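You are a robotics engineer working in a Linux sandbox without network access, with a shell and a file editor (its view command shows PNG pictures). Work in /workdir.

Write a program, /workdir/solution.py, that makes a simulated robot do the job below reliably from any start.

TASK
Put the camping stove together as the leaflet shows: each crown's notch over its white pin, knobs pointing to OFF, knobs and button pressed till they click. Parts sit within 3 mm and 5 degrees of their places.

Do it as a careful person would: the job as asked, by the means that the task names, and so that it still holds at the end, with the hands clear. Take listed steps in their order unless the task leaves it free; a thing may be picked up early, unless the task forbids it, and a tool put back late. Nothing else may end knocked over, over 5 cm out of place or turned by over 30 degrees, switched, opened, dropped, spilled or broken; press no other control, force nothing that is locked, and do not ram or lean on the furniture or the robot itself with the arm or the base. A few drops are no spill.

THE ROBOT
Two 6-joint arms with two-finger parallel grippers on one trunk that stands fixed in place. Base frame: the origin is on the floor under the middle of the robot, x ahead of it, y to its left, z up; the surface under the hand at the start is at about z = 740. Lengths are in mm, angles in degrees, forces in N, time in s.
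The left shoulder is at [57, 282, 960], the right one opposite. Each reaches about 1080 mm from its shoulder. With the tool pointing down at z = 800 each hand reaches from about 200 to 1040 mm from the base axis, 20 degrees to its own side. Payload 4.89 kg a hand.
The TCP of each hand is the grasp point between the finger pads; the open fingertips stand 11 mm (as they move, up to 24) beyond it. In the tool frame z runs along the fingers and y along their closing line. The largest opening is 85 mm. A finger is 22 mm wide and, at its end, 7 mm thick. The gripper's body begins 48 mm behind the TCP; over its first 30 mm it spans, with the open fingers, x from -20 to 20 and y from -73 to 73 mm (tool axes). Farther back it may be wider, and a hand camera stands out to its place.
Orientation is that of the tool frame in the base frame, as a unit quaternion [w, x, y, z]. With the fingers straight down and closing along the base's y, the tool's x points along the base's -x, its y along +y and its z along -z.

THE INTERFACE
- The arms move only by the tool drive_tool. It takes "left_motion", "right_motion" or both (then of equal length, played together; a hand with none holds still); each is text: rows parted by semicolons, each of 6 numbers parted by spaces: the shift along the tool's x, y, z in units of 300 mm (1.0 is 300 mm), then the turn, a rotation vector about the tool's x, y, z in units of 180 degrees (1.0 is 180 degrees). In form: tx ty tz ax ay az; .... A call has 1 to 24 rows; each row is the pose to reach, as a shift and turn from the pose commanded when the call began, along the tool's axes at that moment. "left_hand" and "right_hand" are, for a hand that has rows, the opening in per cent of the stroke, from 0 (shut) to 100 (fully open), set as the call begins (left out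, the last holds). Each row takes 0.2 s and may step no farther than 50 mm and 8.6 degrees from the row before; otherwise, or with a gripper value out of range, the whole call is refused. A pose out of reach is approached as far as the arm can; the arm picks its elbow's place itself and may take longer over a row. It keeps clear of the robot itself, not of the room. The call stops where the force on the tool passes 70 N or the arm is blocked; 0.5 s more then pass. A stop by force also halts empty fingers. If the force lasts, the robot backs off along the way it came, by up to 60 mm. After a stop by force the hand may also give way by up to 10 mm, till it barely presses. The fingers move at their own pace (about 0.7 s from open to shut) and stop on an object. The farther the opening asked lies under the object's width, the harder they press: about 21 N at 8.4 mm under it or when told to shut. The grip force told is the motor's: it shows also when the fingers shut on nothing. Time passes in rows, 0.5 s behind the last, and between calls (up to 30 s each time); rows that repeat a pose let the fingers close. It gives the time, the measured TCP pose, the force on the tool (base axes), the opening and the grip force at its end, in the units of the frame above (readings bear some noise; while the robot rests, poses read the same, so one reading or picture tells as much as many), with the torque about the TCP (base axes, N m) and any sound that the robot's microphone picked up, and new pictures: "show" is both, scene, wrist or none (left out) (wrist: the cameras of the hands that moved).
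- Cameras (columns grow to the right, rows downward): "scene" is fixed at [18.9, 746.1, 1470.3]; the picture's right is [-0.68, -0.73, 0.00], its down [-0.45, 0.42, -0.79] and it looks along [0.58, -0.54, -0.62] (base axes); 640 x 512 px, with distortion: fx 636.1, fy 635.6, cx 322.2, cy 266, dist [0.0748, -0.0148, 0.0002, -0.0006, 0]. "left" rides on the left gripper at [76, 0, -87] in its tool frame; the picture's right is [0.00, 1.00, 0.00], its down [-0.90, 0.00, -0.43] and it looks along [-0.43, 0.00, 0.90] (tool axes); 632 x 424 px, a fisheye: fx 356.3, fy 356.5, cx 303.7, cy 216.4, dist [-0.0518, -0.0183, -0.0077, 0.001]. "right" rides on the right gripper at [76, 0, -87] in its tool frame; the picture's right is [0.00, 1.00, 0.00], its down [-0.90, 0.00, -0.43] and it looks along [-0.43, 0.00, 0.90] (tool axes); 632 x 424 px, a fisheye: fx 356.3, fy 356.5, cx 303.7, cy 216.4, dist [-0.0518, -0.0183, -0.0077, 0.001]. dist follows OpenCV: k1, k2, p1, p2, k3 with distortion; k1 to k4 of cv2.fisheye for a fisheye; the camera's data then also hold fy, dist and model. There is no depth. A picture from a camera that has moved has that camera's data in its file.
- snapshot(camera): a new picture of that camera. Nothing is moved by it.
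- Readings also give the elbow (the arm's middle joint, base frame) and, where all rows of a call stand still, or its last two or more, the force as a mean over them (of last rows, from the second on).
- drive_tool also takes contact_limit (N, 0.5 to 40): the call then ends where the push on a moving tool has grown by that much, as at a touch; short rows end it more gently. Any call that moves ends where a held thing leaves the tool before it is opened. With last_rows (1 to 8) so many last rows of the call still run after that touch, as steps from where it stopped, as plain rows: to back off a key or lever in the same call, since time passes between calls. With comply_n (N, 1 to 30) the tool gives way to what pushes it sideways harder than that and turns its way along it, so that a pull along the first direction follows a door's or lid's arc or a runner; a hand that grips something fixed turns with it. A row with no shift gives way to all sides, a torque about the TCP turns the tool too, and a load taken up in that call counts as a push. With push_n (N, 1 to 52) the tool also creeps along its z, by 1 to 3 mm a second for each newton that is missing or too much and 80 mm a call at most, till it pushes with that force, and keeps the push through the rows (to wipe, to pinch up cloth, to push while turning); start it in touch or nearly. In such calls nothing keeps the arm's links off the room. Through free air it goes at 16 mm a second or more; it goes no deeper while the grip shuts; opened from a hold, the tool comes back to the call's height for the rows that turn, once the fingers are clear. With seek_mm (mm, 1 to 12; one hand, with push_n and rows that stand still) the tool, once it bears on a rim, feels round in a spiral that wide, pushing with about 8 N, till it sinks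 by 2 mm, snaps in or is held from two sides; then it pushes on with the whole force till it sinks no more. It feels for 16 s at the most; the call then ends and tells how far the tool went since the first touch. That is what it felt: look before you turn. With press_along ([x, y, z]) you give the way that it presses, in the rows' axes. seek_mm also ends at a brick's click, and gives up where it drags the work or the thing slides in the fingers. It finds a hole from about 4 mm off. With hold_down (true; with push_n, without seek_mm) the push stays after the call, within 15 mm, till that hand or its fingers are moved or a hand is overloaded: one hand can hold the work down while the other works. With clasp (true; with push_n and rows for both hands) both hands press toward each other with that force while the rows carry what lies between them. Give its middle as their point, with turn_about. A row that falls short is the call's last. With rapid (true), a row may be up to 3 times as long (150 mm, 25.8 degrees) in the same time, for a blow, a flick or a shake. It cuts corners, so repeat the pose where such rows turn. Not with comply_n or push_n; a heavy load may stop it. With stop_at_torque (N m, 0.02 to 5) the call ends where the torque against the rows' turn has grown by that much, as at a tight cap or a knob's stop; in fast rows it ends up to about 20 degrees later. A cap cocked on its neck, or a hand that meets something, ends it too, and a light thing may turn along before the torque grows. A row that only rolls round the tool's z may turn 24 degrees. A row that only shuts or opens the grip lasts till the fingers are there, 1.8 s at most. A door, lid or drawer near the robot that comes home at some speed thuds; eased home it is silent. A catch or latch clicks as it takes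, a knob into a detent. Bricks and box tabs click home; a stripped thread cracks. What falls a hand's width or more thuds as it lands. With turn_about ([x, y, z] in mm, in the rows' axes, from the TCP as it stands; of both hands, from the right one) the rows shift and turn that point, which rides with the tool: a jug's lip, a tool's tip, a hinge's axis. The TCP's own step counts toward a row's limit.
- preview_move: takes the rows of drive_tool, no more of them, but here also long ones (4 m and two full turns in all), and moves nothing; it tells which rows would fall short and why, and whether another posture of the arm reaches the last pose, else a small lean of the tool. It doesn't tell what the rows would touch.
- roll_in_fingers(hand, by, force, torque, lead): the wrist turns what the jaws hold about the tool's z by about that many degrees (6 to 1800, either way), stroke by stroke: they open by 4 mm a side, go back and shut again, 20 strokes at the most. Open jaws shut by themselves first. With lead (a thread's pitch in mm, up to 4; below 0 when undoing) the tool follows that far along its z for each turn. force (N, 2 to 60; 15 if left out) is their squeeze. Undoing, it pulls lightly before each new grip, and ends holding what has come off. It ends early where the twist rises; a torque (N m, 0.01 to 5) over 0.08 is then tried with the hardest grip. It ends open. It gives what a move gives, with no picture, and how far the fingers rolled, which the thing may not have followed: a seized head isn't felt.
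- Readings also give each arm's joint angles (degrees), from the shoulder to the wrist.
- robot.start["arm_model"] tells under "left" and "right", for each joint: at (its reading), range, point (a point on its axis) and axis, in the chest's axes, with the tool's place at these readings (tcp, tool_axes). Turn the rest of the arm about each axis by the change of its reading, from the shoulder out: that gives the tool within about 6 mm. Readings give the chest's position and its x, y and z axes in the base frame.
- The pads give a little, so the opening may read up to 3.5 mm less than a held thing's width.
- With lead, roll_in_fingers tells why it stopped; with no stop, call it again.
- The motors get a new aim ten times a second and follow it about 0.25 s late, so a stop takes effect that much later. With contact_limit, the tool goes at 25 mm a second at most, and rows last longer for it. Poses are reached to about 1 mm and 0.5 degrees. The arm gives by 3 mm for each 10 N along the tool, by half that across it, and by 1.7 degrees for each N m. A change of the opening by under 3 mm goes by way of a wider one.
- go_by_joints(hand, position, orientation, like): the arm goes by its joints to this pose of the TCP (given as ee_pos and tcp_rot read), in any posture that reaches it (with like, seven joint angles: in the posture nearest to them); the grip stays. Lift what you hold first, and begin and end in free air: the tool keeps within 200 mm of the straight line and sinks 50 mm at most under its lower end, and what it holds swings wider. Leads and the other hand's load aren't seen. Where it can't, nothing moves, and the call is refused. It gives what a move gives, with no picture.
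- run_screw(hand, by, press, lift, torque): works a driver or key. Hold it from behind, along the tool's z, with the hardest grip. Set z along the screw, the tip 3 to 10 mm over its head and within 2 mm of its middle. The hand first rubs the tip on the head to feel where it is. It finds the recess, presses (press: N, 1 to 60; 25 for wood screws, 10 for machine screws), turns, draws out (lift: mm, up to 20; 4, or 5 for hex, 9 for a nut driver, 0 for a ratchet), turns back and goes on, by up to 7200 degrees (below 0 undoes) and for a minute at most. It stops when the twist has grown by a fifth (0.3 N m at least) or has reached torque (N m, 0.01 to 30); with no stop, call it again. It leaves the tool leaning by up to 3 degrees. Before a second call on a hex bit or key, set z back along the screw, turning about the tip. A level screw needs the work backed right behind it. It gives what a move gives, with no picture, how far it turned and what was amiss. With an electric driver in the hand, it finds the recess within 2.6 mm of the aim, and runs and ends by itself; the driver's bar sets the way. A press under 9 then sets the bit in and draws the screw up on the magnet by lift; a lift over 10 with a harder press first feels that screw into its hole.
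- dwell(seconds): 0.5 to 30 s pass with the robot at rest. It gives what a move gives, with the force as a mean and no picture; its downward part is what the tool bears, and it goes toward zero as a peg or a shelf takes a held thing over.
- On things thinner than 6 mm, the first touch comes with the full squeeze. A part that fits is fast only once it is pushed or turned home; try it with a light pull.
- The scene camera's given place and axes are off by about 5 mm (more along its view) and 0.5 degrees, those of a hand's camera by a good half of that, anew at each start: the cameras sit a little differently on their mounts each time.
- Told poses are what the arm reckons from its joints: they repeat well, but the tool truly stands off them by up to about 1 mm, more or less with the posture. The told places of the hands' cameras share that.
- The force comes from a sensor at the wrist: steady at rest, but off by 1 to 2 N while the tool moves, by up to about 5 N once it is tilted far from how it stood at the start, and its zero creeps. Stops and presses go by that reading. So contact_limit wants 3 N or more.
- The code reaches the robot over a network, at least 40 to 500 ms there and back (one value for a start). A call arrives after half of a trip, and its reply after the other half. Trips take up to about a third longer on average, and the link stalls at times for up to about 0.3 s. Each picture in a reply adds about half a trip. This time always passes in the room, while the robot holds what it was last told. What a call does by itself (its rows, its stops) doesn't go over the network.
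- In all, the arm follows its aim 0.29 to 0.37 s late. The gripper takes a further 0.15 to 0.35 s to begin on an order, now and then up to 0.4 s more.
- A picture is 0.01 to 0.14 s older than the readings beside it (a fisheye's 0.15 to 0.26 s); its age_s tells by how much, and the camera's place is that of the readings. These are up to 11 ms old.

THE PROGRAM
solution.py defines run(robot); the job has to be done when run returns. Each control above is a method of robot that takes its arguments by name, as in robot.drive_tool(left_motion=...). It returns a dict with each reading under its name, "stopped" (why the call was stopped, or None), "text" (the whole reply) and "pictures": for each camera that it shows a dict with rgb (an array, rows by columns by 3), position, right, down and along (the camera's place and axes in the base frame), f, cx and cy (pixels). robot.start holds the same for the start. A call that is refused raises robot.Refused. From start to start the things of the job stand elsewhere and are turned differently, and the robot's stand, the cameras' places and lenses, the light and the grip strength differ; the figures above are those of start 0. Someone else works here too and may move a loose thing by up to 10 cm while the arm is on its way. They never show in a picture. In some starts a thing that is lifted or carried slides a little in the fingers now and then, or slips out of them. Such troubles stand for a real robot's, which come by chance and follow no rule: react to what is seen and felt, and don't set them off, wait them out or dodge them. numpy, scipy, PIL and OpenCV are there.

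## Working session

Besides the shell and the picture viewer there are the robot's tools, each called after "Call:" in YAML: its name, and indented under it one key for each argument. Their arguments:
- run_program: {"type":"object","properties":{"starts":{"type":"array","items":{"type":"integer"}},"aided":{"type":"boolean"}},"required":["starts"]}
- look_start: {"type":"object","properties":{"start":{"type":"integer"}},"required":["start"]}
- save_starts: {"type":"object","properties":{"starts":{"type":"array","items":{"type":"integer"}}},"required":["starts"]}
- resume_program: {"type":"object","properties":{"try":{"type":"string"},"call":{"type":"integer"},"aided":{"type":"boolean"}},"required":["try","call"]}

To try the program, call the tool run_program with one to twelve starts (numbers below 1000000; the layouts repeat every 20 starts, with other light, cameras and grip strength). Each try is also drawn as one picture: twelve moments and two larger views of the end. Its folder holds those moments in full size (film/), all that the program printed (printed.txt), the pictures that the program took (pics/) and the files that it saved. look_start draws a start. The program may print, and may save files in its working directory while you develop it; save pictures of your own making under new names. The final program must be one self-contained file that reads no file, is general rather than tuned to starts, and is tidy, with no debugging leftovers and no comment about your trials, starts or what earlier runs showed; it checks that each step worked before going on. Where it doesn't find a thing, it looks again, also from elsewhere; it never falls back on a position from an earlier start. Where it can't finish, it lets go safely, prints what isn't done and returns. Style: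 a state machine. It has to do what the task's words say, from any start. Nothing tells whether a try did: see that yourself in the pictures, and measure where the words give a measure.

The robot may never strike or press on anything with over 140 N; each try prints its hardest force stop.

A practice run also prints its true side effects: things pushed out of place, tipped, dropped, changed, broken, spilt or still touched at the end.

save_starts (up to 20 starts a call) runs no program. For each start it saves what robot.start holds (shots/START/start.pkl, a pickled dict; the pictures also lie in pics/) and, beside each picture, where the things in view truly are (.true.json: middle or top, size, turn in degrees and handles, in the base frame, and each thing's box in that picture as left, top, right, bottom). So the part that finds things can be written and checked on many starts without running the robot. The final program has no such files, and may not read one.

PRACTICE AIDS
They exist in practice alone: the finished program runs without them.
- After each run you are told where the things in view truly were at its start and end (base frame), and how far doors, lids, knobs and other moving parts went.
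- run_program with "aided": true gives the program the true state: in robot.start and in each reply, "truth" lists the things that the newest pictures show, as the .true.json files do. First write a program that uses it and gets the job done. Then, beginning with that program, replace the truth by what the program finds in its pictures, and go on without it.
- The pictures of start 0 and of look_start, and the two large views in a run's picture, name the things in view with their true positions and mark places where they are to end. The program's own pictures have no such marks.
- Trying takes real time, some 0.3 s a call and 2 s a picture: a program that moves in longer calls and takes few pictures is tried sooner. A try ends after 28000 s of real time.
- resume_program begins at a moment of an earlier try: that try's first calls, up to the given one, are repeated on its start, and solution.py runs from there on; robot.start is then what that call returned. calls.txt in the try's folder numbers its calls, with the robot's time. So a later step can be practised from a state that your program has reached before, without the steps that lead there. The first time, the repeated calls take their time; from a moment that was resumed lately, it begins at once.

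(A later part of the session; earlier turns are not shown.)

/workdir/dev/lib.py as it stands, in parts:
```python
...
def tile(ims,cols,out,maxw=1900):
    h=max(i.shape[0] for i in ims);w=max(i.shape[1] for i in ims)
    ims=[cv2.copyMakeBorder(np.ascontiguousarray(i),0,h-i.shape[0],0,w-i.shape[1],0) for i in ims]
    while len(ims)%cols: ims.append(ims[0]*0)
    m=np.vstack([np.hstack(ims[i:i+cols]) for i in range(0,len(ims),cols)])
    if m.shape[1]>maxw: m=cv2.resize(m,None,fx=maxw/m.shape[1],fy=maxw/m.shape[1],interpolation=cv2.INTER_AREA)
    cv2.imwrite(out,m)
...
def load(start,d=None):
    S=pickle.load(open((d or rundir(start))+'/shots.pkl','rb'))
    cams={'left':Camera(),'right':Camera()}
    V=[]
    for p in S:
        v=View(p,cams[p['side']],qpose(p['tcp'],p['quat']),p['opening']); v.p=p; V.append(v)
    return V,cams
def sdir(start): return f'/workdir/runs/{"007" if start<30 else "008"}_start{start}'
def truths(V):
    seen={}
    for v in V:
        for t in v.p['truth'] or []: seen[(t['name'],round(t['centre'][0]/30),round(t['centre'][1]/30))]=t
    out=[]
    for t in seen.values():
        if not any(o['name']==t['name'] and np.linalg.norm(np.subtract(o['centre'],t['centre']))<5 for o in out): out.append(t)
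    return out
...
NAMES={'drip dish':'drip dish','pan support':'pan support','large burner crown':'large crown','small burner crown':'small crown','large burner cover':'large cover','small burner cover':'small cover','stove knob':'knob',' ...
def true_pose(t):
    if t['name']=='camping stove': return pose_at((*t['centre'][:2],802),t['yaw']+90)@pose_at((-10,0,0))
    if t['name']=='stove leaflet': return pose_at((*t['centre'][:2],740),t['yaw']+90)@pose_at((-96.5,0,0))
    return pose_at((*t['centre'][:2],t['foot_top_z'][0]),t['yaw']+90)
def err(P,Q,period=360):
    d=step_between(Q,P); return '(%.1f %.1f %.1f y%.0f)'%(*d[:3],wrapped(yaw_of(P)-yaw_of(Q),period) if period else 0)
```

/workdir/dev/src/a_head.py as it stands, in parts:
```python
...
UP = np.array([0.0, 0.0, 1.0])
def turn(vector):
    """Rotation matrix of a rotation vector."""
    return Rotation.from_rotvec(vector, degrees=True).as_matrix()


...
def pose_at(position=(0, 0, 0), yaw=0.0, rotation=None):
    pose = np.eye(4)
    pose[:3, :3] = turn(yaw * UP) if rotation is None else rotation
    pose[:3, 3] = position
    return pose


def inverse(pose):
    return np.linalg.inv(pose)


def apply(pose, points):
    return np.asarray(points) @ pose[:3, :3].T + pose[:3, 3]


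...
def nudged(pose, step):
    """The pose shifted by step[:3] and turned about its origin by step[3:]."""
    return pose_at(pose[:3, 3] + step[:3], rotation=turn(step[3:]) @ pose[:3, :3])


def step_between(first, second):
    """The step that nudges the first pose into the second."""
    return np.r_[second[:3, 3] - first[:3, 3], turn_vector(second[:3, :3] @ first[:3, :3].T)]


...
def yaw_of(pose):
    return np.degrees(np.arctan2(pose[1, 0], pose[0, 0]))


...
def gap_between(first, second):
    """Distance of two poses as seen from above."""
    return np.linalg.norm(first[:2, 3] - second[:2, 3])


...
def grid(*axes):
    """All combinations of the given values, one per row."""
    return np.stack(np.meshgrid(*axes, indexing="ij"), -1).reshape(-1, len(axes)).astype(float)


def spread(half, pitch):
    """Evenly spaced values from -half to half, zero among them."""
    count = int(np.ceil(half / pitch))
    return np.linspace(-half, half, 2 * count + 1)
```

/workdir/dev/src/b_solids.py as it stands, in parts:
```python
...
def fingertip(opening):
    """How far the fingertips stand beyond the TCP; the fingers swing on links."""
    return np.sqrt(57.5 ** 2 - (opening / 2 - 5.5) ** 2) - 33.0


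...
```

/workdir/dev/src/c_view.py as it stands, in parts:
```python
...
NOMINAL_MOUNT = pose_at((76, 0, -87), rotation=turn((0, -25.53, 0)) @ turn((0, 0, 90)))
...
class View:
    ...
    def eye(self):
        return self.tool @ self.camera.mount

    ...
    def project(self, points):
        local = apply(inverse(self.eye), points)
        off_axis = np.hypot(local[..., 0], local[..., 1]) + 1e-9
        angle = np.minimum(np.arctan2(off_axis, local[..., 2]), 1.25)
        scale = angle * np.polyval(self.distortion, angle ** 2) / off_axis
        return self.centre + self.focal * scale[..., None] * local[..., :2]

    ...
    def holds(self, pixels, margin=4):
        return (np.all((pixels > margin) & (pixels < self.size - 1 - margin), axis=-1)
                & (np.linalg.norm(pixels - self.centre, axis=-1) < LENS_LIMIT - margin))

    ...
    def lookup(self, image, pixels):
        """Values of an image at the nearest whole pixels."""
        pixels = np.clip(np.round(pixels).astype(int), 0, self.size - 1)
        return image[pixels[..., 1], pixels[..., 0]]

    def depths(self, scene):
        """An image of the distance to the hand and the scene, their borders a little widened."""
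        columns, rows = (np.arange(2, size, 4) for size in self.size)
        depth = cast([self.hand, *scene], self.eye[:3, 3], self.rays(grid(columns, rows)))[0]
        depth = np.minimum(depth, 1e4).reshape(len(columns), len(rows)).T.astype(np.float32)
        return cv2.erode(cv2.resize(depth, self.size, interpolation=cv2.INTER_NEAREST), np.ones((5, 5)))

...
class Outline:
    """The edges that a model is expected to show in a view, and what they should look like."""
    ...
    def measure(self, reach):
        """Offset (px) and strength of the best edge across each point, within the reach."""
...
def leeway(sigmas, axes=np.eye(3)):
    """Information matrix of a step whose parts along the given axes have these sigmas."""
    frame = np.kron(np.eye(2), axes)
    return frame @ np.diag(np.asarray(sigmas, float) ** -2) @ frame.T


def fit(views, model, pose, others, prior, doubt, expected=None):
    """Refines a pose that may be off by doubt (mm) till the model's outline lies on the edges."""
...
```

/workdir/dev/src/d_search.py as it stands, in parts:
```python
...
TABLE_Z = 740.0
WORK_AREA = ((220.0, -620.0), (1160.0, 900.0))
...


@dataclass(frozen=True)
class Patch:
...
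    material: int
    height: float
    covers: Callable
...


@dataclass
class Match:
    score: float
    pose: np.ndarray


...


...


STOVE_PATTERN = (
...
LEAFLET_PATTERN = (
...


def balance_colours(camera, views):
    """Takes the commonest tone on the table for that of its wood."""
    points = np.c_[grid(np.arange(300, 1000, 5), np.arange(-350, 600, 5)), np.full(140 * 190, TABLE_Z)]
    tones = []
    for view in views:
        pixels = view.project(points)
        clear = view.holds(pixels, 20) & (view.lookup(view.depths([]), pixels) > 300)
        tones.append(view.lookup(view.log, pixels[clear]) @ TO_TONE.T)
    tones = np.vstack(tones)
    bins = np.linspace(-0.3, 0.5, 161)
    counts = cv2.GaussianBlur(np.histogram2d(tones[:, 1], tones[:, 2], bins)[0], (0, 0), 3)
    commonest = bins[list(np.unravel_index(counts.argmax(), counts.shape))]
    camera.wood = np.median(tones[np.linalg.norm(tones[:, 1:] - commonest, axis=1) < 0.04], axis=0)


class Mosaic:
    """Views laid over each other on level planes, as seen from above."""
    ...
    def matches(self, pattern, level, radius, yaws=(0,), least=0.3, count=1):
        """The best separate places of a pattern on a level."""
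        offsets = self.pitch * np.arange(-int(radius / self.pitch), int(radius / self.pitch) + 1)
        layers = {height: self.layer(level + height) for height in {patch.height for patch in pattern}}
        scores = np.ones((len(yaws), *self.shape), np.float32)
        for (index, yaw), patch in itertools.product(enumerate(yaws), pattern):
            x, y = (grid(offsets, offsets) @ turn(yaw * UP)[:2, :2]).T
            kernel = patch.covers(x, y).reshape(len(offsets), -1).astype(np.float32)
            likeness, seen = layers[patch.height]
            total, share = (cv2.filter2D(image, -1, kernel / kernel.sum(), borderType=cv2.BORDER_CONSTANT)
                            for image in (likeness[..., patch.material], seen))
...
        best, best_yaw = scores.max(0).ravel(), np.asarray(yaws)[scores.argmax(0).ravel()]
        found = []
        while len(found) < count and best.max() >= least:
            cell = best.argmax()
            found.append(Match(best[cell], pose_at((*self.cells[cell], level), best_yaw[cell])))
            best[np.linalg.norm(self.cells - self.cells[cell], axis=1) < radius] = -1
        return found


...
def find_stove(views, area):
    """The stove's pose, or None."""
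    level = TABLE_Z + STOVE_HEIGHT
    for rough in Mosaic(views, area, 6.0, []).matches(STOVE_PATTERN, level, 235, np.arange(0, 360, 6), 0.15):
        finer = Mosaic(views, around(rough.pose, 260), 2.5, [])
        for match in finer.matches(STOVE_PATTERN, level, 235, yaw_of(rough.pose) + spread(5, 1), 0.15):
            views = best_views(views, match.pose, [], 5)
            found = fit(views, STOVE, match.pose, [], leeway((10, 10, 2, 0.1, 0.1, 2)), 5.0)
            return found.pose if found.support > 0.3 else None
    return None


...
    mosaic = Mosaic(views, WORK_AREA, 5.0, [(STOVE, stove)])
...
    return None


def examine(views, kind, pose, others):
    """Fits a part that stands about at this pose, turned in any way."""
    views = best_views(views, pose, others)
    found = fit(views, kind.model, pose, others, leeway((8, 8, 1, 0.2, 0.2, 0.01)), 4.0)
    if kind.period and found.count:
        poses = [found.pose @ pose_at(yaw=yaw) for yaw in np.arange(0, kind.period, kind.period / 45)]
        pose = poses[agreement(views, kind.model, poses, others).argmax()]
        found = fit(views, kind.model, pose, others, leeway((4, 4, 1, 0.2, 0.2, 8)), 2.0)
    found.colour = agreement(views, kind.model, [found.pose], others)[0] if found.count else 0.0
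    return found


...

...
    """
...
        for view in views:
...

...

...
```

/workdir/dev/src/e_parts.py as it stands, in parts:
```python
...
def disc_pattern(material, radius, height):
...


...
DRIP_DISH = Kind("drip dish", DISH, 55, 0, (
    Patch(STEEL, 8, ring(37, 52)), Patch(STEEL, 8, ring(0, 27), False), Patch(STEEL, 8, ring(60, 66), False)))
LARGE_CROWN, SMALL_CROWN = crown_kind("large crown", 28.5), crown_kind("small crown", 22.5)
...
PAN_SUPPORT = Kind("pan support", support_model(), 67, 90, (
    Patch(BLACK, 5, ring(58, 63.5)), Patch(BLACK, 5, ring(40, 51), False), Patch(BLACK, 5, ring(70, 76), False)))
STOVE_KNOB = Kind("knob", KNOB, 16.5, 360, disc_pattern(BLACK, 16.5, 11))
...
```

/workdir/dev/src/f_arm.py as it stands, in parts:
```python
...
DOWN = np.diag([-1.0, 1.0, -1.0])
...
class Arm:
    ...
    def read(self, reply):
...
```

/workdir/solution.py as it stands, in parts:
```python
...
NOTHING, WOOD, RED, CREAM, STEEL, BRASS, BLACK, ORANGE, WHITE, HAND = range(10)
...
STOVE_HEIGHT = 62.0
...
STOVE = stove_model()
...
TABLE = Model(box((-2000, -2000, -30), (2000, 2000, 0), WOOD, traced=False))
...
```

```bash
cd /workdir/dev; python - <<'E'
s=open('src/d_search.py').read()
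a=s.index('@dataclass(frozen=True)\nclass Patch'); b=s.index('def balance_colours')
s=s[:a]+'''@dataclass(frozen=True)
class Patch:
    """A level patch on or beside a thing where a material should show, or should not."""
    material: int
    height: float
    covers: Callable
    shows: bool = True


@dataclass
class Match:
    score: float
    pose: np.ndarray


def ring(inner, outer):
    return lambda x, y: (np.hypot(x, y) >= inner) & (np.hypot(x, y) <= outer)


def strip(front, back, right, left):
    return lambda x, y: (x >= front) & (x <= back) & (y >= right) & (y <= left)


STOVE_PATTERN = (
    Patch(CREAM, 0, strip(-114, -52, -168, 168)), Patch(RED, 0, strip(-48, 122, -186, 186)),
    Patch(RED, 0, strip(-120, -48, 172, 186)), Patch(RED, 0, strip(-120, -48, -186, -172)),
    Patch(RED, 0, strip(-48, -10, -186, 186)))
LEAFLET_PATTERN = (
    Patch(WOOD, 0, strip(0, 30, -208, 208), False), Patch(WOOD, 0, strip(-25, -3, -210, 210)),
    Patch(WOOD, 0, strip(0, 100, 180, 208), False), Patch(WOOD, 0, strip(0, 100, 212, 240)),
    Patch(WOOD, 0, strip(0, 100, -208, -180), False), Patch(WOOD, 0, strip(0, 100, -240, -212)),
    Patch(WHITE, 40, strip(20, 50, -206, 206)))


'''+s[b:]
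s=s.replace("scores = np.zeros((len(yaws)","scores = np.ones((len(yaws)")
s=s.replace('''            scores[index] += patch.weight * total / np.maximum(share, 0.5 if patch.weight > 0 else 0.1)
''','''            mean = (total + 0.025) / (share + 0.05)
            scores[index] *= mean if patch.shows else 1 - mean
''')
s=s.replace("np.arange(0, 360, 6), 0.5)","np.arange(0, 360, 6), 0.15)").replace("spread(5, 1), 0.5)","spread(5, 1), 0.15)")
a=s.index('def find_leaflets'); b=s.index('def examine')
s=s[:a]+'''def find_leaflet(views, stove):
    """The leaflet's pose, or None."""
    mosaic = Mosaic(views, WORK_AREA, 5.0, [(STOVE, stove)])
    for match in mosaic.matches(LEAFLET_PATTERN, TABLE_Z, 265, spread(45, 3), 0.04):
        return match.pose
    return None


'''+s[b:]
s+='''

def calibrate(views, stove):
    """Finds how the cameras sit on their hands, from views of the stove and of their own pads.

    Sets the cameras' mounts and returns the stove's pose.
    """
    cameras = list({id(view.camera): view.camera for view in views}.values())
    level = pose_at((*stove[:2, 3], TABLE_Z + STOVE_HEIGHT), yaw_of(stove))
    for doubt in (8.0, 3.0, 1.5):
        sightings = []
        for view in views:
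            on_stove = fit([view], STOVE, stove, [], leeway((doubt, doubt, doubt, 0.5, 0.5, 0.5)), doubt)
            on_pads = fit([view], *view.hand, [(TABLE, pose_at(TABLE_Z * UP))],
                          leeway((doubt, doubt, doubt, 0.2, 0.2, 0.2)), doubt / 2)
            for seen, known, slack in ((on_stove, None, ARM_SLACK), (on_pads, view.tool, PAD_SLACK)):
                if seen.support > 0.45 and seen.count > 30:
                    weight = np.linalg.inv(np.linalg.inv(seen.information + 1e-6 * np.eye(6)) + slack)
                    root = np.linalg.cholesky((weight + weight.T) / 2 + 1e-9 * np.eye(6)).T
                    sightings.append((view, inverse(view.eye) @ seen.pose, known, root))

        def misfits(steps):
            stove_step, *mount_steps = steps.reshape(-1, 6)
            mounts = {id(c): nudged(NOMINAL_MOUNT, step) for c, step in zip(cameras, mount_steps)}
            rows = [stove_step / (20, 20, 3, 0.1, 0.1, 3), *(mount_steps / MOUNT_SIGMAS)]
            for view, in_camera, known, root in sightings:
                place = nudged(level, stove_step) if known is None else known
                rows.append(root @ step_between(place, view.tool @ mounts[id(view.camera)] @ in_camera))
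            return np.concatenate(rows)

        solution = least_squares(misfits, np.zeros(6 + 6 * len(cameras)), loss="soft_l1", f_scale=2)
        stove_step, *mount_steps = solution.x.reshape(-1, 6)
        stove = nudged(level, stove_step)
        for camera, step in zip(cameras, mount_steps):
            camera.mount = nudged(NOMINAL_MOUNT, step)
    return stove
'''
s=s.replace('''WORK_AREA = ((220.0, -620.0), (1160.0, 900.0))
''','''WORK_AREA = ((220.0, -620.0), (1160.0, 900.0))
MOUNT_SIGMAS = np.array([3.0, 3.0, 3.0, 0.35, 0.35, 0.35])
ARM_SLACK = np.diag([0.5, 0.5, 0.5, 0.1, 0.1, 0.1]) ** 2
PAD_SLACK = np.diag([0.6, 0.6, 0.6, 1.0, 1.0, 1.0]) ** 2
''')
open('src/d_search.py','w').write(s)
s=open('src/e_parts.py').read()
s=s.replace('''    return (Patch(material, 1, height, ring(0, radius - 2)),
            Patch(material, -1, height, ring(radius + 4, radius + 9)))''','''    return (Patch(material, height, ring(0, radius - 2)),
            Patch(material, height, ring(radius + 4, radius + 9), False))''')
s=s.replace("Patch(STEEL, 1, 8, ring(37, 52)), Patch(STEEL, -0.5, 8, ring(0, 27)), Patch(STEEL, -0.5, 8, ring(60, 66))","Patch(STEEL, 8, ring(37, 52)), Patch(STEEL, 8, ring(0, 27), False), Patch(STEEL, 8, ring(60, 66), False)")
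s=s.replace("Patch(BLACK, 1.3, 5, ring(58, 63.5)), Patch(BLACK, -0.65, 5, ring(40, 51)), Patch(BLACK, -0.65, 5, ring(70, 76))","Patch(BLACK, 5, ring(58, 63.5)), Patch(BLACK, 5, ring(40, 51), False), Patch(BLACK, 5, ring(70, 76), False)")
open('src/e_parts.py','w').write(s)
E
cat > t5.py <<'E'
# pad geometry: calibrate on the stove alone, held at its true pose, then fit free pad dimensions
from lib import *
import lib
out=[]
for s in map(int,sys.argv[1:]):
    V,c=load(s,sdir(s)); T=truths(V)
    for k in c: balance_colours(c[k],[v for v in V if v.p['side']==k])
    st=find_stove(V,WORK_AREA); tp=lambda n:[true_pose(t) for t in T if NAMES.get(t['name'],t['name'])==n]
    m=Mosaic(V, WORK_AREA, 5.0, [(STOVE, st)]).matches(LEAFLET_PATTERN, TABLE_Z, 265, spread(45, 3), 0.0,2)
    lib.PAD_SLACK=np.eye(6)*1e4
    st=calibrate(V,st)
    print(s,'leaf',['%.2f'%a.score+err(a.pose,tp('stove leaflet')[0]) for a in m],'stove',err(st,tp('camping stove')[0]),*[step_between(NOMINAL_MOUNT,c[k].mount) for k in c])
    out.append((s,{k:c[k].mount for k in c},st,tp('camping stove')[0]))
pickle.dump(out,open(f'/tmp/t5_{s}.pkl','wb'))
E
export OMP_NUM_THREADS=1; (python t5.py $(seq 20 29) > /tmp/a.txt 2>&1 & python t5.py $(seq 30 39) > /tmp/b.txt 2>&1; wait); cat /tmp/a.txt /tmp/b.txt
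```

```text
20 leaf ['0.07(-30.5 25.0 0.0 y-12)', '0.06(14.5 865.0 0.0 y-3)'] stove (2.5 0.1 -0.7 y-1) [ 1.05 -0.61 -2.08 -0.17 -0.02  0.01] [-1.03  0.65  1.27  0.08  0.16  0.21]
21 leaf ['0.06(-298.5 832.7 0.0 y-1)', '0.06(-23.5 12.7 0.0 y-7)'] stove (-2.5 1.2 1.4 y-0) [-1.44  2.25  0.32 -0.    0.01 -0.23] [ 1.4  -2.12  1.07  0.49 -0.01 -0.12]
22 leaf ['0.08(26.4 -3.4 0.0 y8)', '0.05(226.4 391.6 0.0 y14)'] stove (0.9 -1.2 0.4 y-0) [ 0.46 -0.43 -1.78 -0.03  0.39 -0.11] [-0.09  0.23  2.17 -0.05  0.16  0.09]
23 leaf ['0.09(1.5 3.0 0.0 y0)', '0.08(-258.5 758.0 0.0 y0)'] stove (0.6 0.5 -0.2 y-0) [ 2.15 -0.51 -0.44 -0.02 -0.2  -0.05] [-2.44  0.17 -0.18 -0.01  0.03 -0.25]
24 leaf ['0.11(47.5 0.3 0.0 y-2)', '0.08(22.5 895.3 0.0 y4)'] stove (0.9 -1.1 0.2 y-0) [ 0.65 -0.24  0.03  0.21 -0.01  0.19] [-0.66  0.23  0.18 -0.28 -0.05  0.15]
25 leaf ['0.11(50.5 4.0 0.0 y-3)', '0.05(-284.5 724.0 0.0 y0)'] stove (2.1 -1.3 1.2 y-0) [-0.41  0.77 -0.93 -0.15 -0.39 -0.04] [ 0.76 -1.05  1.91  0.04 -0.03  0.01]
26 leaf ['0.05(4.5 0.0 0.0 y0)', '0.03(-305.5 765.0 0.0 y6)'] stove (2.2 1.0 -0.0 y0) [-1.13 -2.32 -0.05  0.16 -0.13 -0.46] [ 1.17  2.41  0.02 -0.08 -0.05  0.01]
27 leaf ['0.06(4.5 0.0 0.0 y0)', '0.04(-300.5 765.0 0.0 y3)'] stove (-1.0 -1.1 0.2 y-0) [ 0.03 -1.36 -2.06 -0.05  0.02 -0.27] [-0.06  1.23  2.19  0.06 -0.   -0.12]
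28 leaf ['0.10(0.5 -4.0 0.0 y0)', '0.05(-299.5 761.0 0.0 y3)'] stove (-2.6 -1.1 2.5 y0) [ 0.46  2.05  0.19 -0.05 -0.15 -0.17] [-0.42 -2.14  2.24 -0.05 -0.07 -0.04]
29 leaf ['0.06(-301.5 762.3 0.0 y1)', '0.05(193.5 512.3 0.0 y4)'] stove (-3.2 -0.3 4.2 y-0) [-0.85  1.31  1.5  -0.25  0.18  0.1 ] [ 0.79 -1.49  1.98 -0.15  0.07 -0.14]
30 leaf ['0.09(-0.5 0.3 0.0 y1)', '0.05(-295.5 775.3 0.0 y1)'] stove (-0.8 0.1 -1.3 y0) [ 1.47  1.86 -3.79  0.08  0.25 -0.23] [-1.39 -2.19  1.95 -0.09 -0.07  0.07]
31 leaf ['0.04(-292.6 782.4 0.0 y1)', '0.03(-2.6 -2.6 0.0 y-2)'] stove (-1.9 -3.8 1.5 y-0) [ 1.35 -0.58  1.72  0.04 -0.16  0.29] [-1.35  0.51 -0.2  -0.59 -0.04 -0.27]
32 leaf ['0.08(7.5 1.0 0.0 y0)', '0.04(222.5 -589.0 0.0 y15)'] stove (0.9 -0.9 0.0 y0) [-1.44  0.03 -0.34 -0.14 -0.11 -0.22] [ 1.35 -0.19  0.26 -0.29  0.28 -0.1 ]
33 leaf ['0.11(43.5 1.0 0.0 y-3)', '0.08(-316.5 931.0 0.0 y12)'] stove (-0.0 -0.5 0.0 y0) [-0.67  0.4   1.02 -0.09 -0.   -0.39] [ 0.77 -0.4  -0.99  0.21 -0.09 -0.15]
34 leaf ['0.07(3.5 3.0 0.0 y0)', '0.04(-286.5 753.0 0.0 y3)'] stove (-3.9 -0.1 1.8 y-0) [ 0.72 -1.4  -3.45 -0.12  0.13 -0.03] [-0.53  1.6   7.53  0.23 -0.36 -0.23]
35 leaf ['0.12(6.5 -1.3 0.0 y-1)', '0.07(6.5 893.7 0.0 y-4)'] stove (2.1 -1.7 -1.7 y0) [-0.53  0.46 -0.05 -0.3   0.11  0.18] [ 0.47 -0.54 -1.6  -0.22  0.25  0.16]
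36 leaf ['0.06(4.4 -4.6 0.0 y1)', '0.04(234.4 520.4 0.0 y-29)'] stove (0.7 -1.0 -0.9 y-0) [ 0.5  -1.46 -3.18  0.16 -0.07 -0.09] [-0.6   1.47  1.89 -0.11  0.6  -0.45]
37 leaf ['0.08(5.4 2.4 0.0 y-2)', '0.04(-274.6 777.4 0.0 y1)'] stove (1.4 0.0 1.3 y0) [ 1.36  0.9   0.4   0.08 -0.28 -0.07] [-1.42 -1.26  0.74  0.01 -0.05 -0.1 ]
38 leaf ['0.09(5.5 1.3 0.0 y1)', '0.07(20.5 836.3 0.0 y1)'] stove (-1.2 0.0 1.6 y0) [ 0.78  1.59 -0.87 -0.09  0.    0.15] [-0.95 -1.32  2.47 -0.08  0.05  0.29]
39 leaf ['0.11(55.5 4.0 0.0 y-3)', '0.04(205.5 539.0 0.0 y18)'] stove (1.0 1.5 1.7 y0) [ 1.68 -0.01  4.03 -0.03  0.06 -0.01] [-1.73  0.   -1.82  0.16  0.36 -0.17]
```

```bash
cd /workdir/dev; cat > t6.py <<'E'
from lib import *
ims=[]
for s in (23,34,20,29,39,31):
    V,c=load(s,sdir(s)); T=truths(V)
    for k in c: balance_colours(c[k],[v for v in V if v.p['side']==k])
    tp=lambda n:[true_pose(t) for t in T if NAMES.get(t['name'],t['name'])==n]
    P=tp('stove leaflet')[0]@pose_at(rotation=turn((0,32.5,0)))
    g=grid(np.arange(330,-20,-1),np.arange(240,-240,-1)); pts=apply(P,np.c_[0*g[:,0],g[:,1],g[:,0]])
    tot=0;red=0;W=1e-9
    for v in V:
        px=v.project(pts); d=np.linalg.norm(pts-v.eye[:3,3],axis=1)
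        w=(v.holds(px,8)&(v.lookup(v.depths([(STOVE,tp('camping stove')[0])]),px)>d-12))*(400/d)**6
        tot=tot+v.lookup(v.rgb,px)*w[:,None]; red=red+v.lookup(v.likeness,px)[:,[WOOD,WHITE,RED]]*w[:,None]; W=W+w
    ims+=[(tot/W[:,None]).reshape(350,480,3)[...,::-1].astype(np.uint8),(255*red/W[:,None]).reshape(350,480,3).astype(np.uint8)]
tile(ims,4,'m.png')
E
python t6.py
```

```text
(no output)
```

View /workdir/dev/m.png

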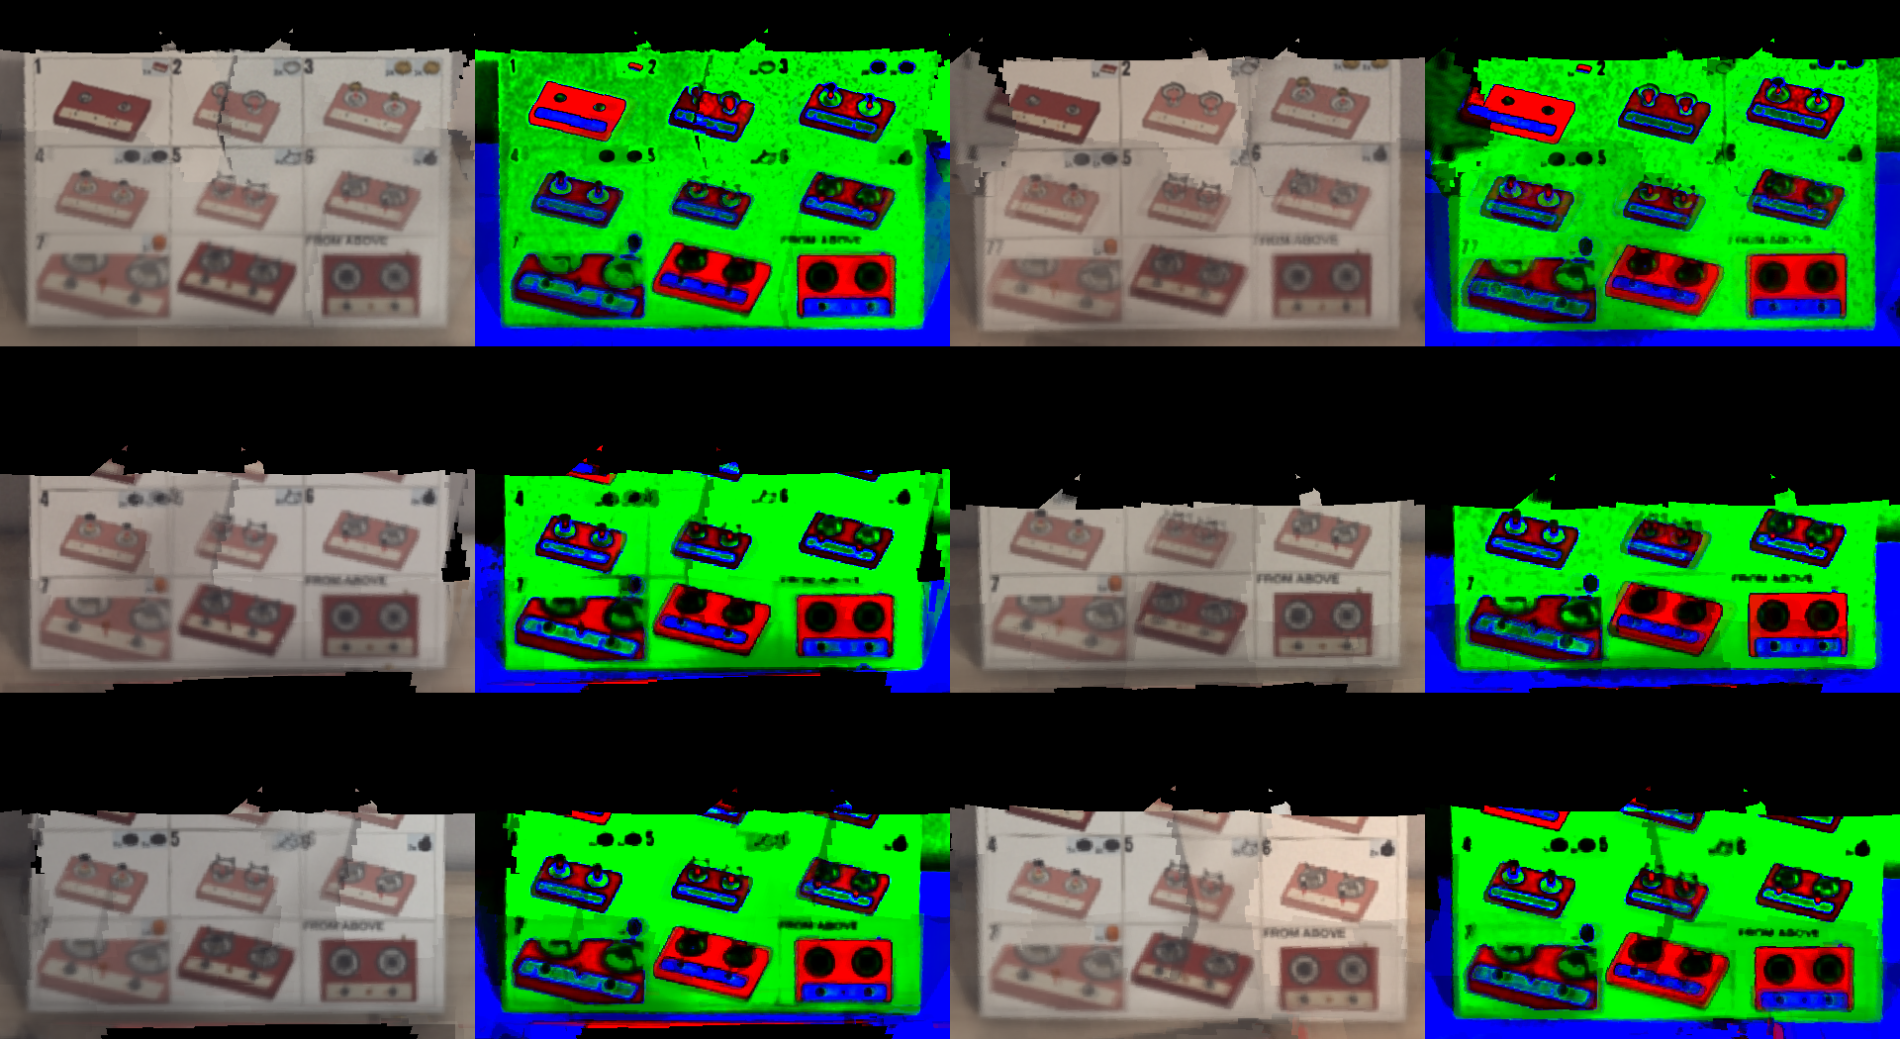

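```bash
cd /workdir/dev; python - <<'E'
s=open('src/d_search.py').read()
a=s.index('LEAFLET_PATTERN = ('); b=s.index('def balance_colours')
s=s[:a]+'''LEAFLET_PATTERN = (
    Patch(RED, 50, strip(22, 42, -180, 200)), Patch(WHITE, 88, strip(48, 64, -206, 206)),
    Patch(WOOD, 0, strip(0, 100, 185, 208), False), Patch(WOOD, 0, strip(0, 100, 212, 235)),
    Patch(WOOD, 0, strip(0, 100, -208, -185), False), Patch(WOOD, 0, strip(0, 100, -235, -212)))


'''+s[b:]
open('src/d_search.py','w').write(s)
E
cat > t7.py <<'E'
from lib import *
for s in map(int,sys.argv[1:]):
    V,c=load(s,sdir(s)); T=truths(V)
    for k in c: balance_colours(c[k],[v for v in V if v.p['side']==k])
    tp=lambda n:[true_pose(t) for t in T if NAMES.get(t['name'],t['name'])==n]
    m=Mosaic(V, WORK_AREA, 5.0, [(STOVE, tp('camping stove')[0])]).matches(LEAFLET_PATTERN, TABLE_Z, 265, spread(45, 3), 0.0,2)
    print(s,['%.3f'%a.score+err(a.pose,tp('stove leaflet')[0]) for a in m])
E
export OMP_NUM_THREADS=1; (python t7.py $(seq 20 29) > /tmp/a.txt 2>&1 & python t7.py $(seq 30 39) > /tmp/b.txt 2>&1; wait); cat /tmp/a.txt /tmp/b.txt
```

```text
20 ['0.097(-0.5 0.0 0.0 y0)', '0.037(249.5 -410.0 0.0 y-3)']
21 ['0.085(-3.5 2.7 0.0 y-1)', '0.037(246.5 -447.3 0.0 y-4)']
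22 ['0.122(6.4 1.6 0.0 y2)', '0.037(256.4 -583.4 0.0 y-1)']
23 ['0.073(-3.5 3.0 0.0 y0)', '0.042(276.5 63.0 0.0 y33)']
24 ['0.126(2.5 -4.7 0.0 y1)', '0.037(267.5 -379.7 0.0 y-2)']
25 ['0.131(-9.5 4.0 0.0 y-3)', '0.037(260.5 -551.0 0.0 y-3)']
26 ['0.078(-10.5 5.0 0.0 y-3)', '0.037(299.5 -510.0 0.0 y-3)']
27 ['0.066(-5.5 0.0 0.0 y0)', '0.037(349.5 -510.0 0.0 y-3)']
28 ['0.099(-4.5 -4.0 0.0 y0)', '0.037(355.5 -514.0 0.0 y-3)']
29 ['0.055(-1.5 -2.7 0.0 y1)', '0.037(193.5 512.3 0.0 y4)']
30 ['0.113(-0.5 0.3 0.0 y1)', '0.037(194.5 -504.7 0.0 y-2)']
31 ['0.048(-17.6 -2.6 0.0 y-2)', '0.037(262.4 -492.6 0.0 y-5)']
32 ['0.091(-2.5 -4.0 0.0 y0)', '0.060(-287.5 -29.0 0.0 y0)']
33 ['0.111(-1.5 1.0 0.0 y0)', '0.036(308.5 636.0 0.0 y3)']
34 ['0.069(-6.5 3.0 0.0 y0)', '0.037(368.5 -527.0 0.0 y-3)']
35 ['0.122(1.5 -1.3 0.0 y-1)', '0.041(261.5 863.7 0.0 y-40)']
36 ['0.072(-5.6 0.4 0.0 y-2)', '0.037(349.4 -504.6 0.0 y-5)']
37 ['0.104(-9.6 2.4 0.0 y-2)', '0.037(275.4 -502.6 0.0 y-5)']
38 ['0.097(0.5 1.3 0.0 y1)', '0.044(280.5 811.3 0.0 y-38)']
39 ['0.145(5.5 4.0 0.0 y0)', '0.037(260.5 -536.0 0.0 y-3)']
```

```bash
cd /workdir/dev; sed -i 's/Patch(RED, 50, strip(22, 42, -180, 200))/Patch(RED, 44, strip(18, 38, -180, 200))/; s/mean = (total + 0.025) \/ (share + 0.05)/mean = (total + 0.003) \/ (share + 0.03)/; s/265, spread(45, 3), 0.04)/265, spread(45, 3), 0.02)/' src/d_search.py
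export OMP_NUM_THREADS=1; (python t7.py $(seq 20 29) > /tmp/a.txt 2>&1 & python t7.py $(seq 30 39) > /tmp/b.txt 2>&1; wait); paste /tmp/a.txt /tmp/b.txt
cat > t8.py <<'E'
from lib import *
R=[r for f in glob.glob('/tmp/t5_*.pkl') for r in pickle.load(open(f,'rb'))]
acc={}
for s,m,st,tr in R:
    V,c=load(s,sdir(s))
    for k in c:
        c[k].mount=m[k].copy()
        # move the mount so that the stove is where it truly is (all views have the same tool turn)
        c[k].mount[:3,3]+=DOWN.T@(tr[:3,3]-st[:3,3])
    for v in V[2:4]+V[8:10]:
        o=Outline(v,*v.hand,[(TABLE,pose_at(TABLE_Z*UP))])
        off,stn=o.measure(12); L=apply(inverse(v.tool),o.points); inner=v.opening/2; tip=fingertip(v.opening)
        J=np.einsum('ni,nij->nj',o.normals,o.motion)[:,:3]@v.tool[:3,:3]
        for name,sel,ax in (('far inner edge: x',(L[:,0]<-10.9)&(abs(L[:,1])<inner+.3)&(L[:,2]<tip-3),0),('tip inner: z',(abs(L[:,2]-tip)<.2)&(abs(L[:,1])<inner+.3)&(abs(L[:,0])<9),2),('tip side: z',(abs(L[:,2]-tip)<.2)&(L[:,0]>10.9),2),('near outer: y',(L[:,0]>10.9)&(abs(L[:,1])>inner+7)&(L[:,2]<tip-1),1)):
            for sg in(-1,1):
                q=sel&(L[:,1]*sg>0)&(stn>.15)
                if q.sum()>2: acc.setdefault((name,sg),[]).append(np.median(off[q]/J[q,ax]))
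for k,a in sorted(acc.items()): print(k,len(a),'median %.2f'%np.median(a),'sd %.2f'%np.std(a))
print(np.mean([step_between(NOMINAL_MOUNT,m[k]) for s,m,st,tr in R for k in m],0))
E
python t8.py
```

```text
20 ['0.087(-0.5 5.0 0.0 y-3)', '0.012(-310.5 -100.0 0.0 y0)']	30 ['0.093(-5.5 0.3 0.0 y1)', '0.016(-325.5 15.3 0.0 y1)']
21 ['0.082(-3.5 2.7 0.0 y-1)', '0.030(-308.5 -2.3 0.0 y5)']	31 ['0.046(-7.6 -2.6 0.0 y-2)', '0.025(-277.6 -22.6 0.0 y-41)']
22 ['0.097(6.4 1.6 0.0 y2)', '0.021(-318.6 -8.4 0.0 y-1)']	32 ['0.088(-2.5 -4.0 0.0 y0)', '0.045(-307.5 -29.0 0.0 y3)']
23 ['0.067(-8.5 3.0 0.0 y0)', '0.014(251.5 63.0 0.0 y24)']	33 ['0.110(-6.5 1.0 0.0 y-3)', '0.013(-316.5 -34.0 0.0 y-3)']
24 ['0.113(-2.5 0.3 0.0 y-2)', '0.008(-332.5 -9.7 0.0 y-5)']	34 ['0.066(-11.5 3.0 0.0 y0)', '0.009(-316.5 33.0 0.0 y42)']
25 ['0.126(-4.5 -1.0 0.0 y0)', '0.017(-309.5 -46.0 0.0 y-9)']	35 ['0.120(-3.5 -1.3 0.0 y-1)', '0.031(-318.5 33.7 0.0 y2)']
26 ['0.069(-5.5 0.0 0.0 y0)', '0.007(-270.5 10.0 0.0 y45)']	36 ['0.063(-5.6 0.4 0.0 y-2)', '0.022(-295.6 25.4 0.0 y-2)']
27 ['0.061(-5.5 0.0 0.0 y0)', '0.029(-305.5 -15.0 0.0 y3)']	37 ['0.109(-4.6 2.4 0.0 y-2)', '0.015(-314.6 32.4 0.0 y-23)']
28 ['0.097(-9.5 -4.0 0.0 y0)', '0.020(-274.5 26.0 0.0 y-21)']	38 ['0.089(-4.5 1.3 0.0 y-2)', '0.008(240.5 -123.7 0.0 y-17)']
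29 ['0.046(-11.5 -2.7 0.0 y1)', '0.014(-331.5 57.3 0.0 y7)']	39 ['0.121(5.5 4.0 0.0 y0)', '0.007(-294.5 -16.0 0.0 y-6)']Traceback (most recent call last):
  File "/workdir/dev/t8.py", line 12, in <module>
    off,stn=o.measure(12); L=apply(inverse(v.tool),o.points); inner=v.opening/2; tip=fingertip(v.opening)
                                                                    ^^^^^^^^^
AttributeError: 'View' object has no attribute 'opening'
```

```bash
cd /workdir/dev; python - <<'E'
s=open('src/d_search.py').read()
s=s.replace('''    for match in mosaic.matches(LEAFLET_PATTERN, TABLE_Z, 265, spread(45, 3), 0.02):
        return match.pose
    return None
''','''    for match in mosaic.matches(LEAFLET_PATTERN, TABLE_Z, 265, spread(45, 3), 0.02, 3):
        if gap_between(match.pose @ pose_at(LEAFLET.middle), stove) > 200:
            return match.pose
    return None
''')
open('src/d_search.py','w').write(s)
E
sed -i "s/v.opening/v.p['opening']/g" t8.py; python t8.py
```

```text
('far inner edge: x', -1) 80 median -0.93 sd 1.33
('far inner edge: x', 1) 80 median 1.30 sd 1.57
('near outer: y', -1) 45 median 1.40 sd 1.58
('near outer: y', 1) 74 median -0.06 sd 1.13
('tip inner: z', -1) 80 median 1.58 sd 1.61
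('tip inner: z', 1) 80 median -0.90 sd 1.74
('tip side: z', -1) 55 median -3.49 sd 2.36
('tip side: z', 1) 78 median -3.32 sd 2.04
[ 0.01 -0.04  0.33 -0.04  0.02 -0.07]
```

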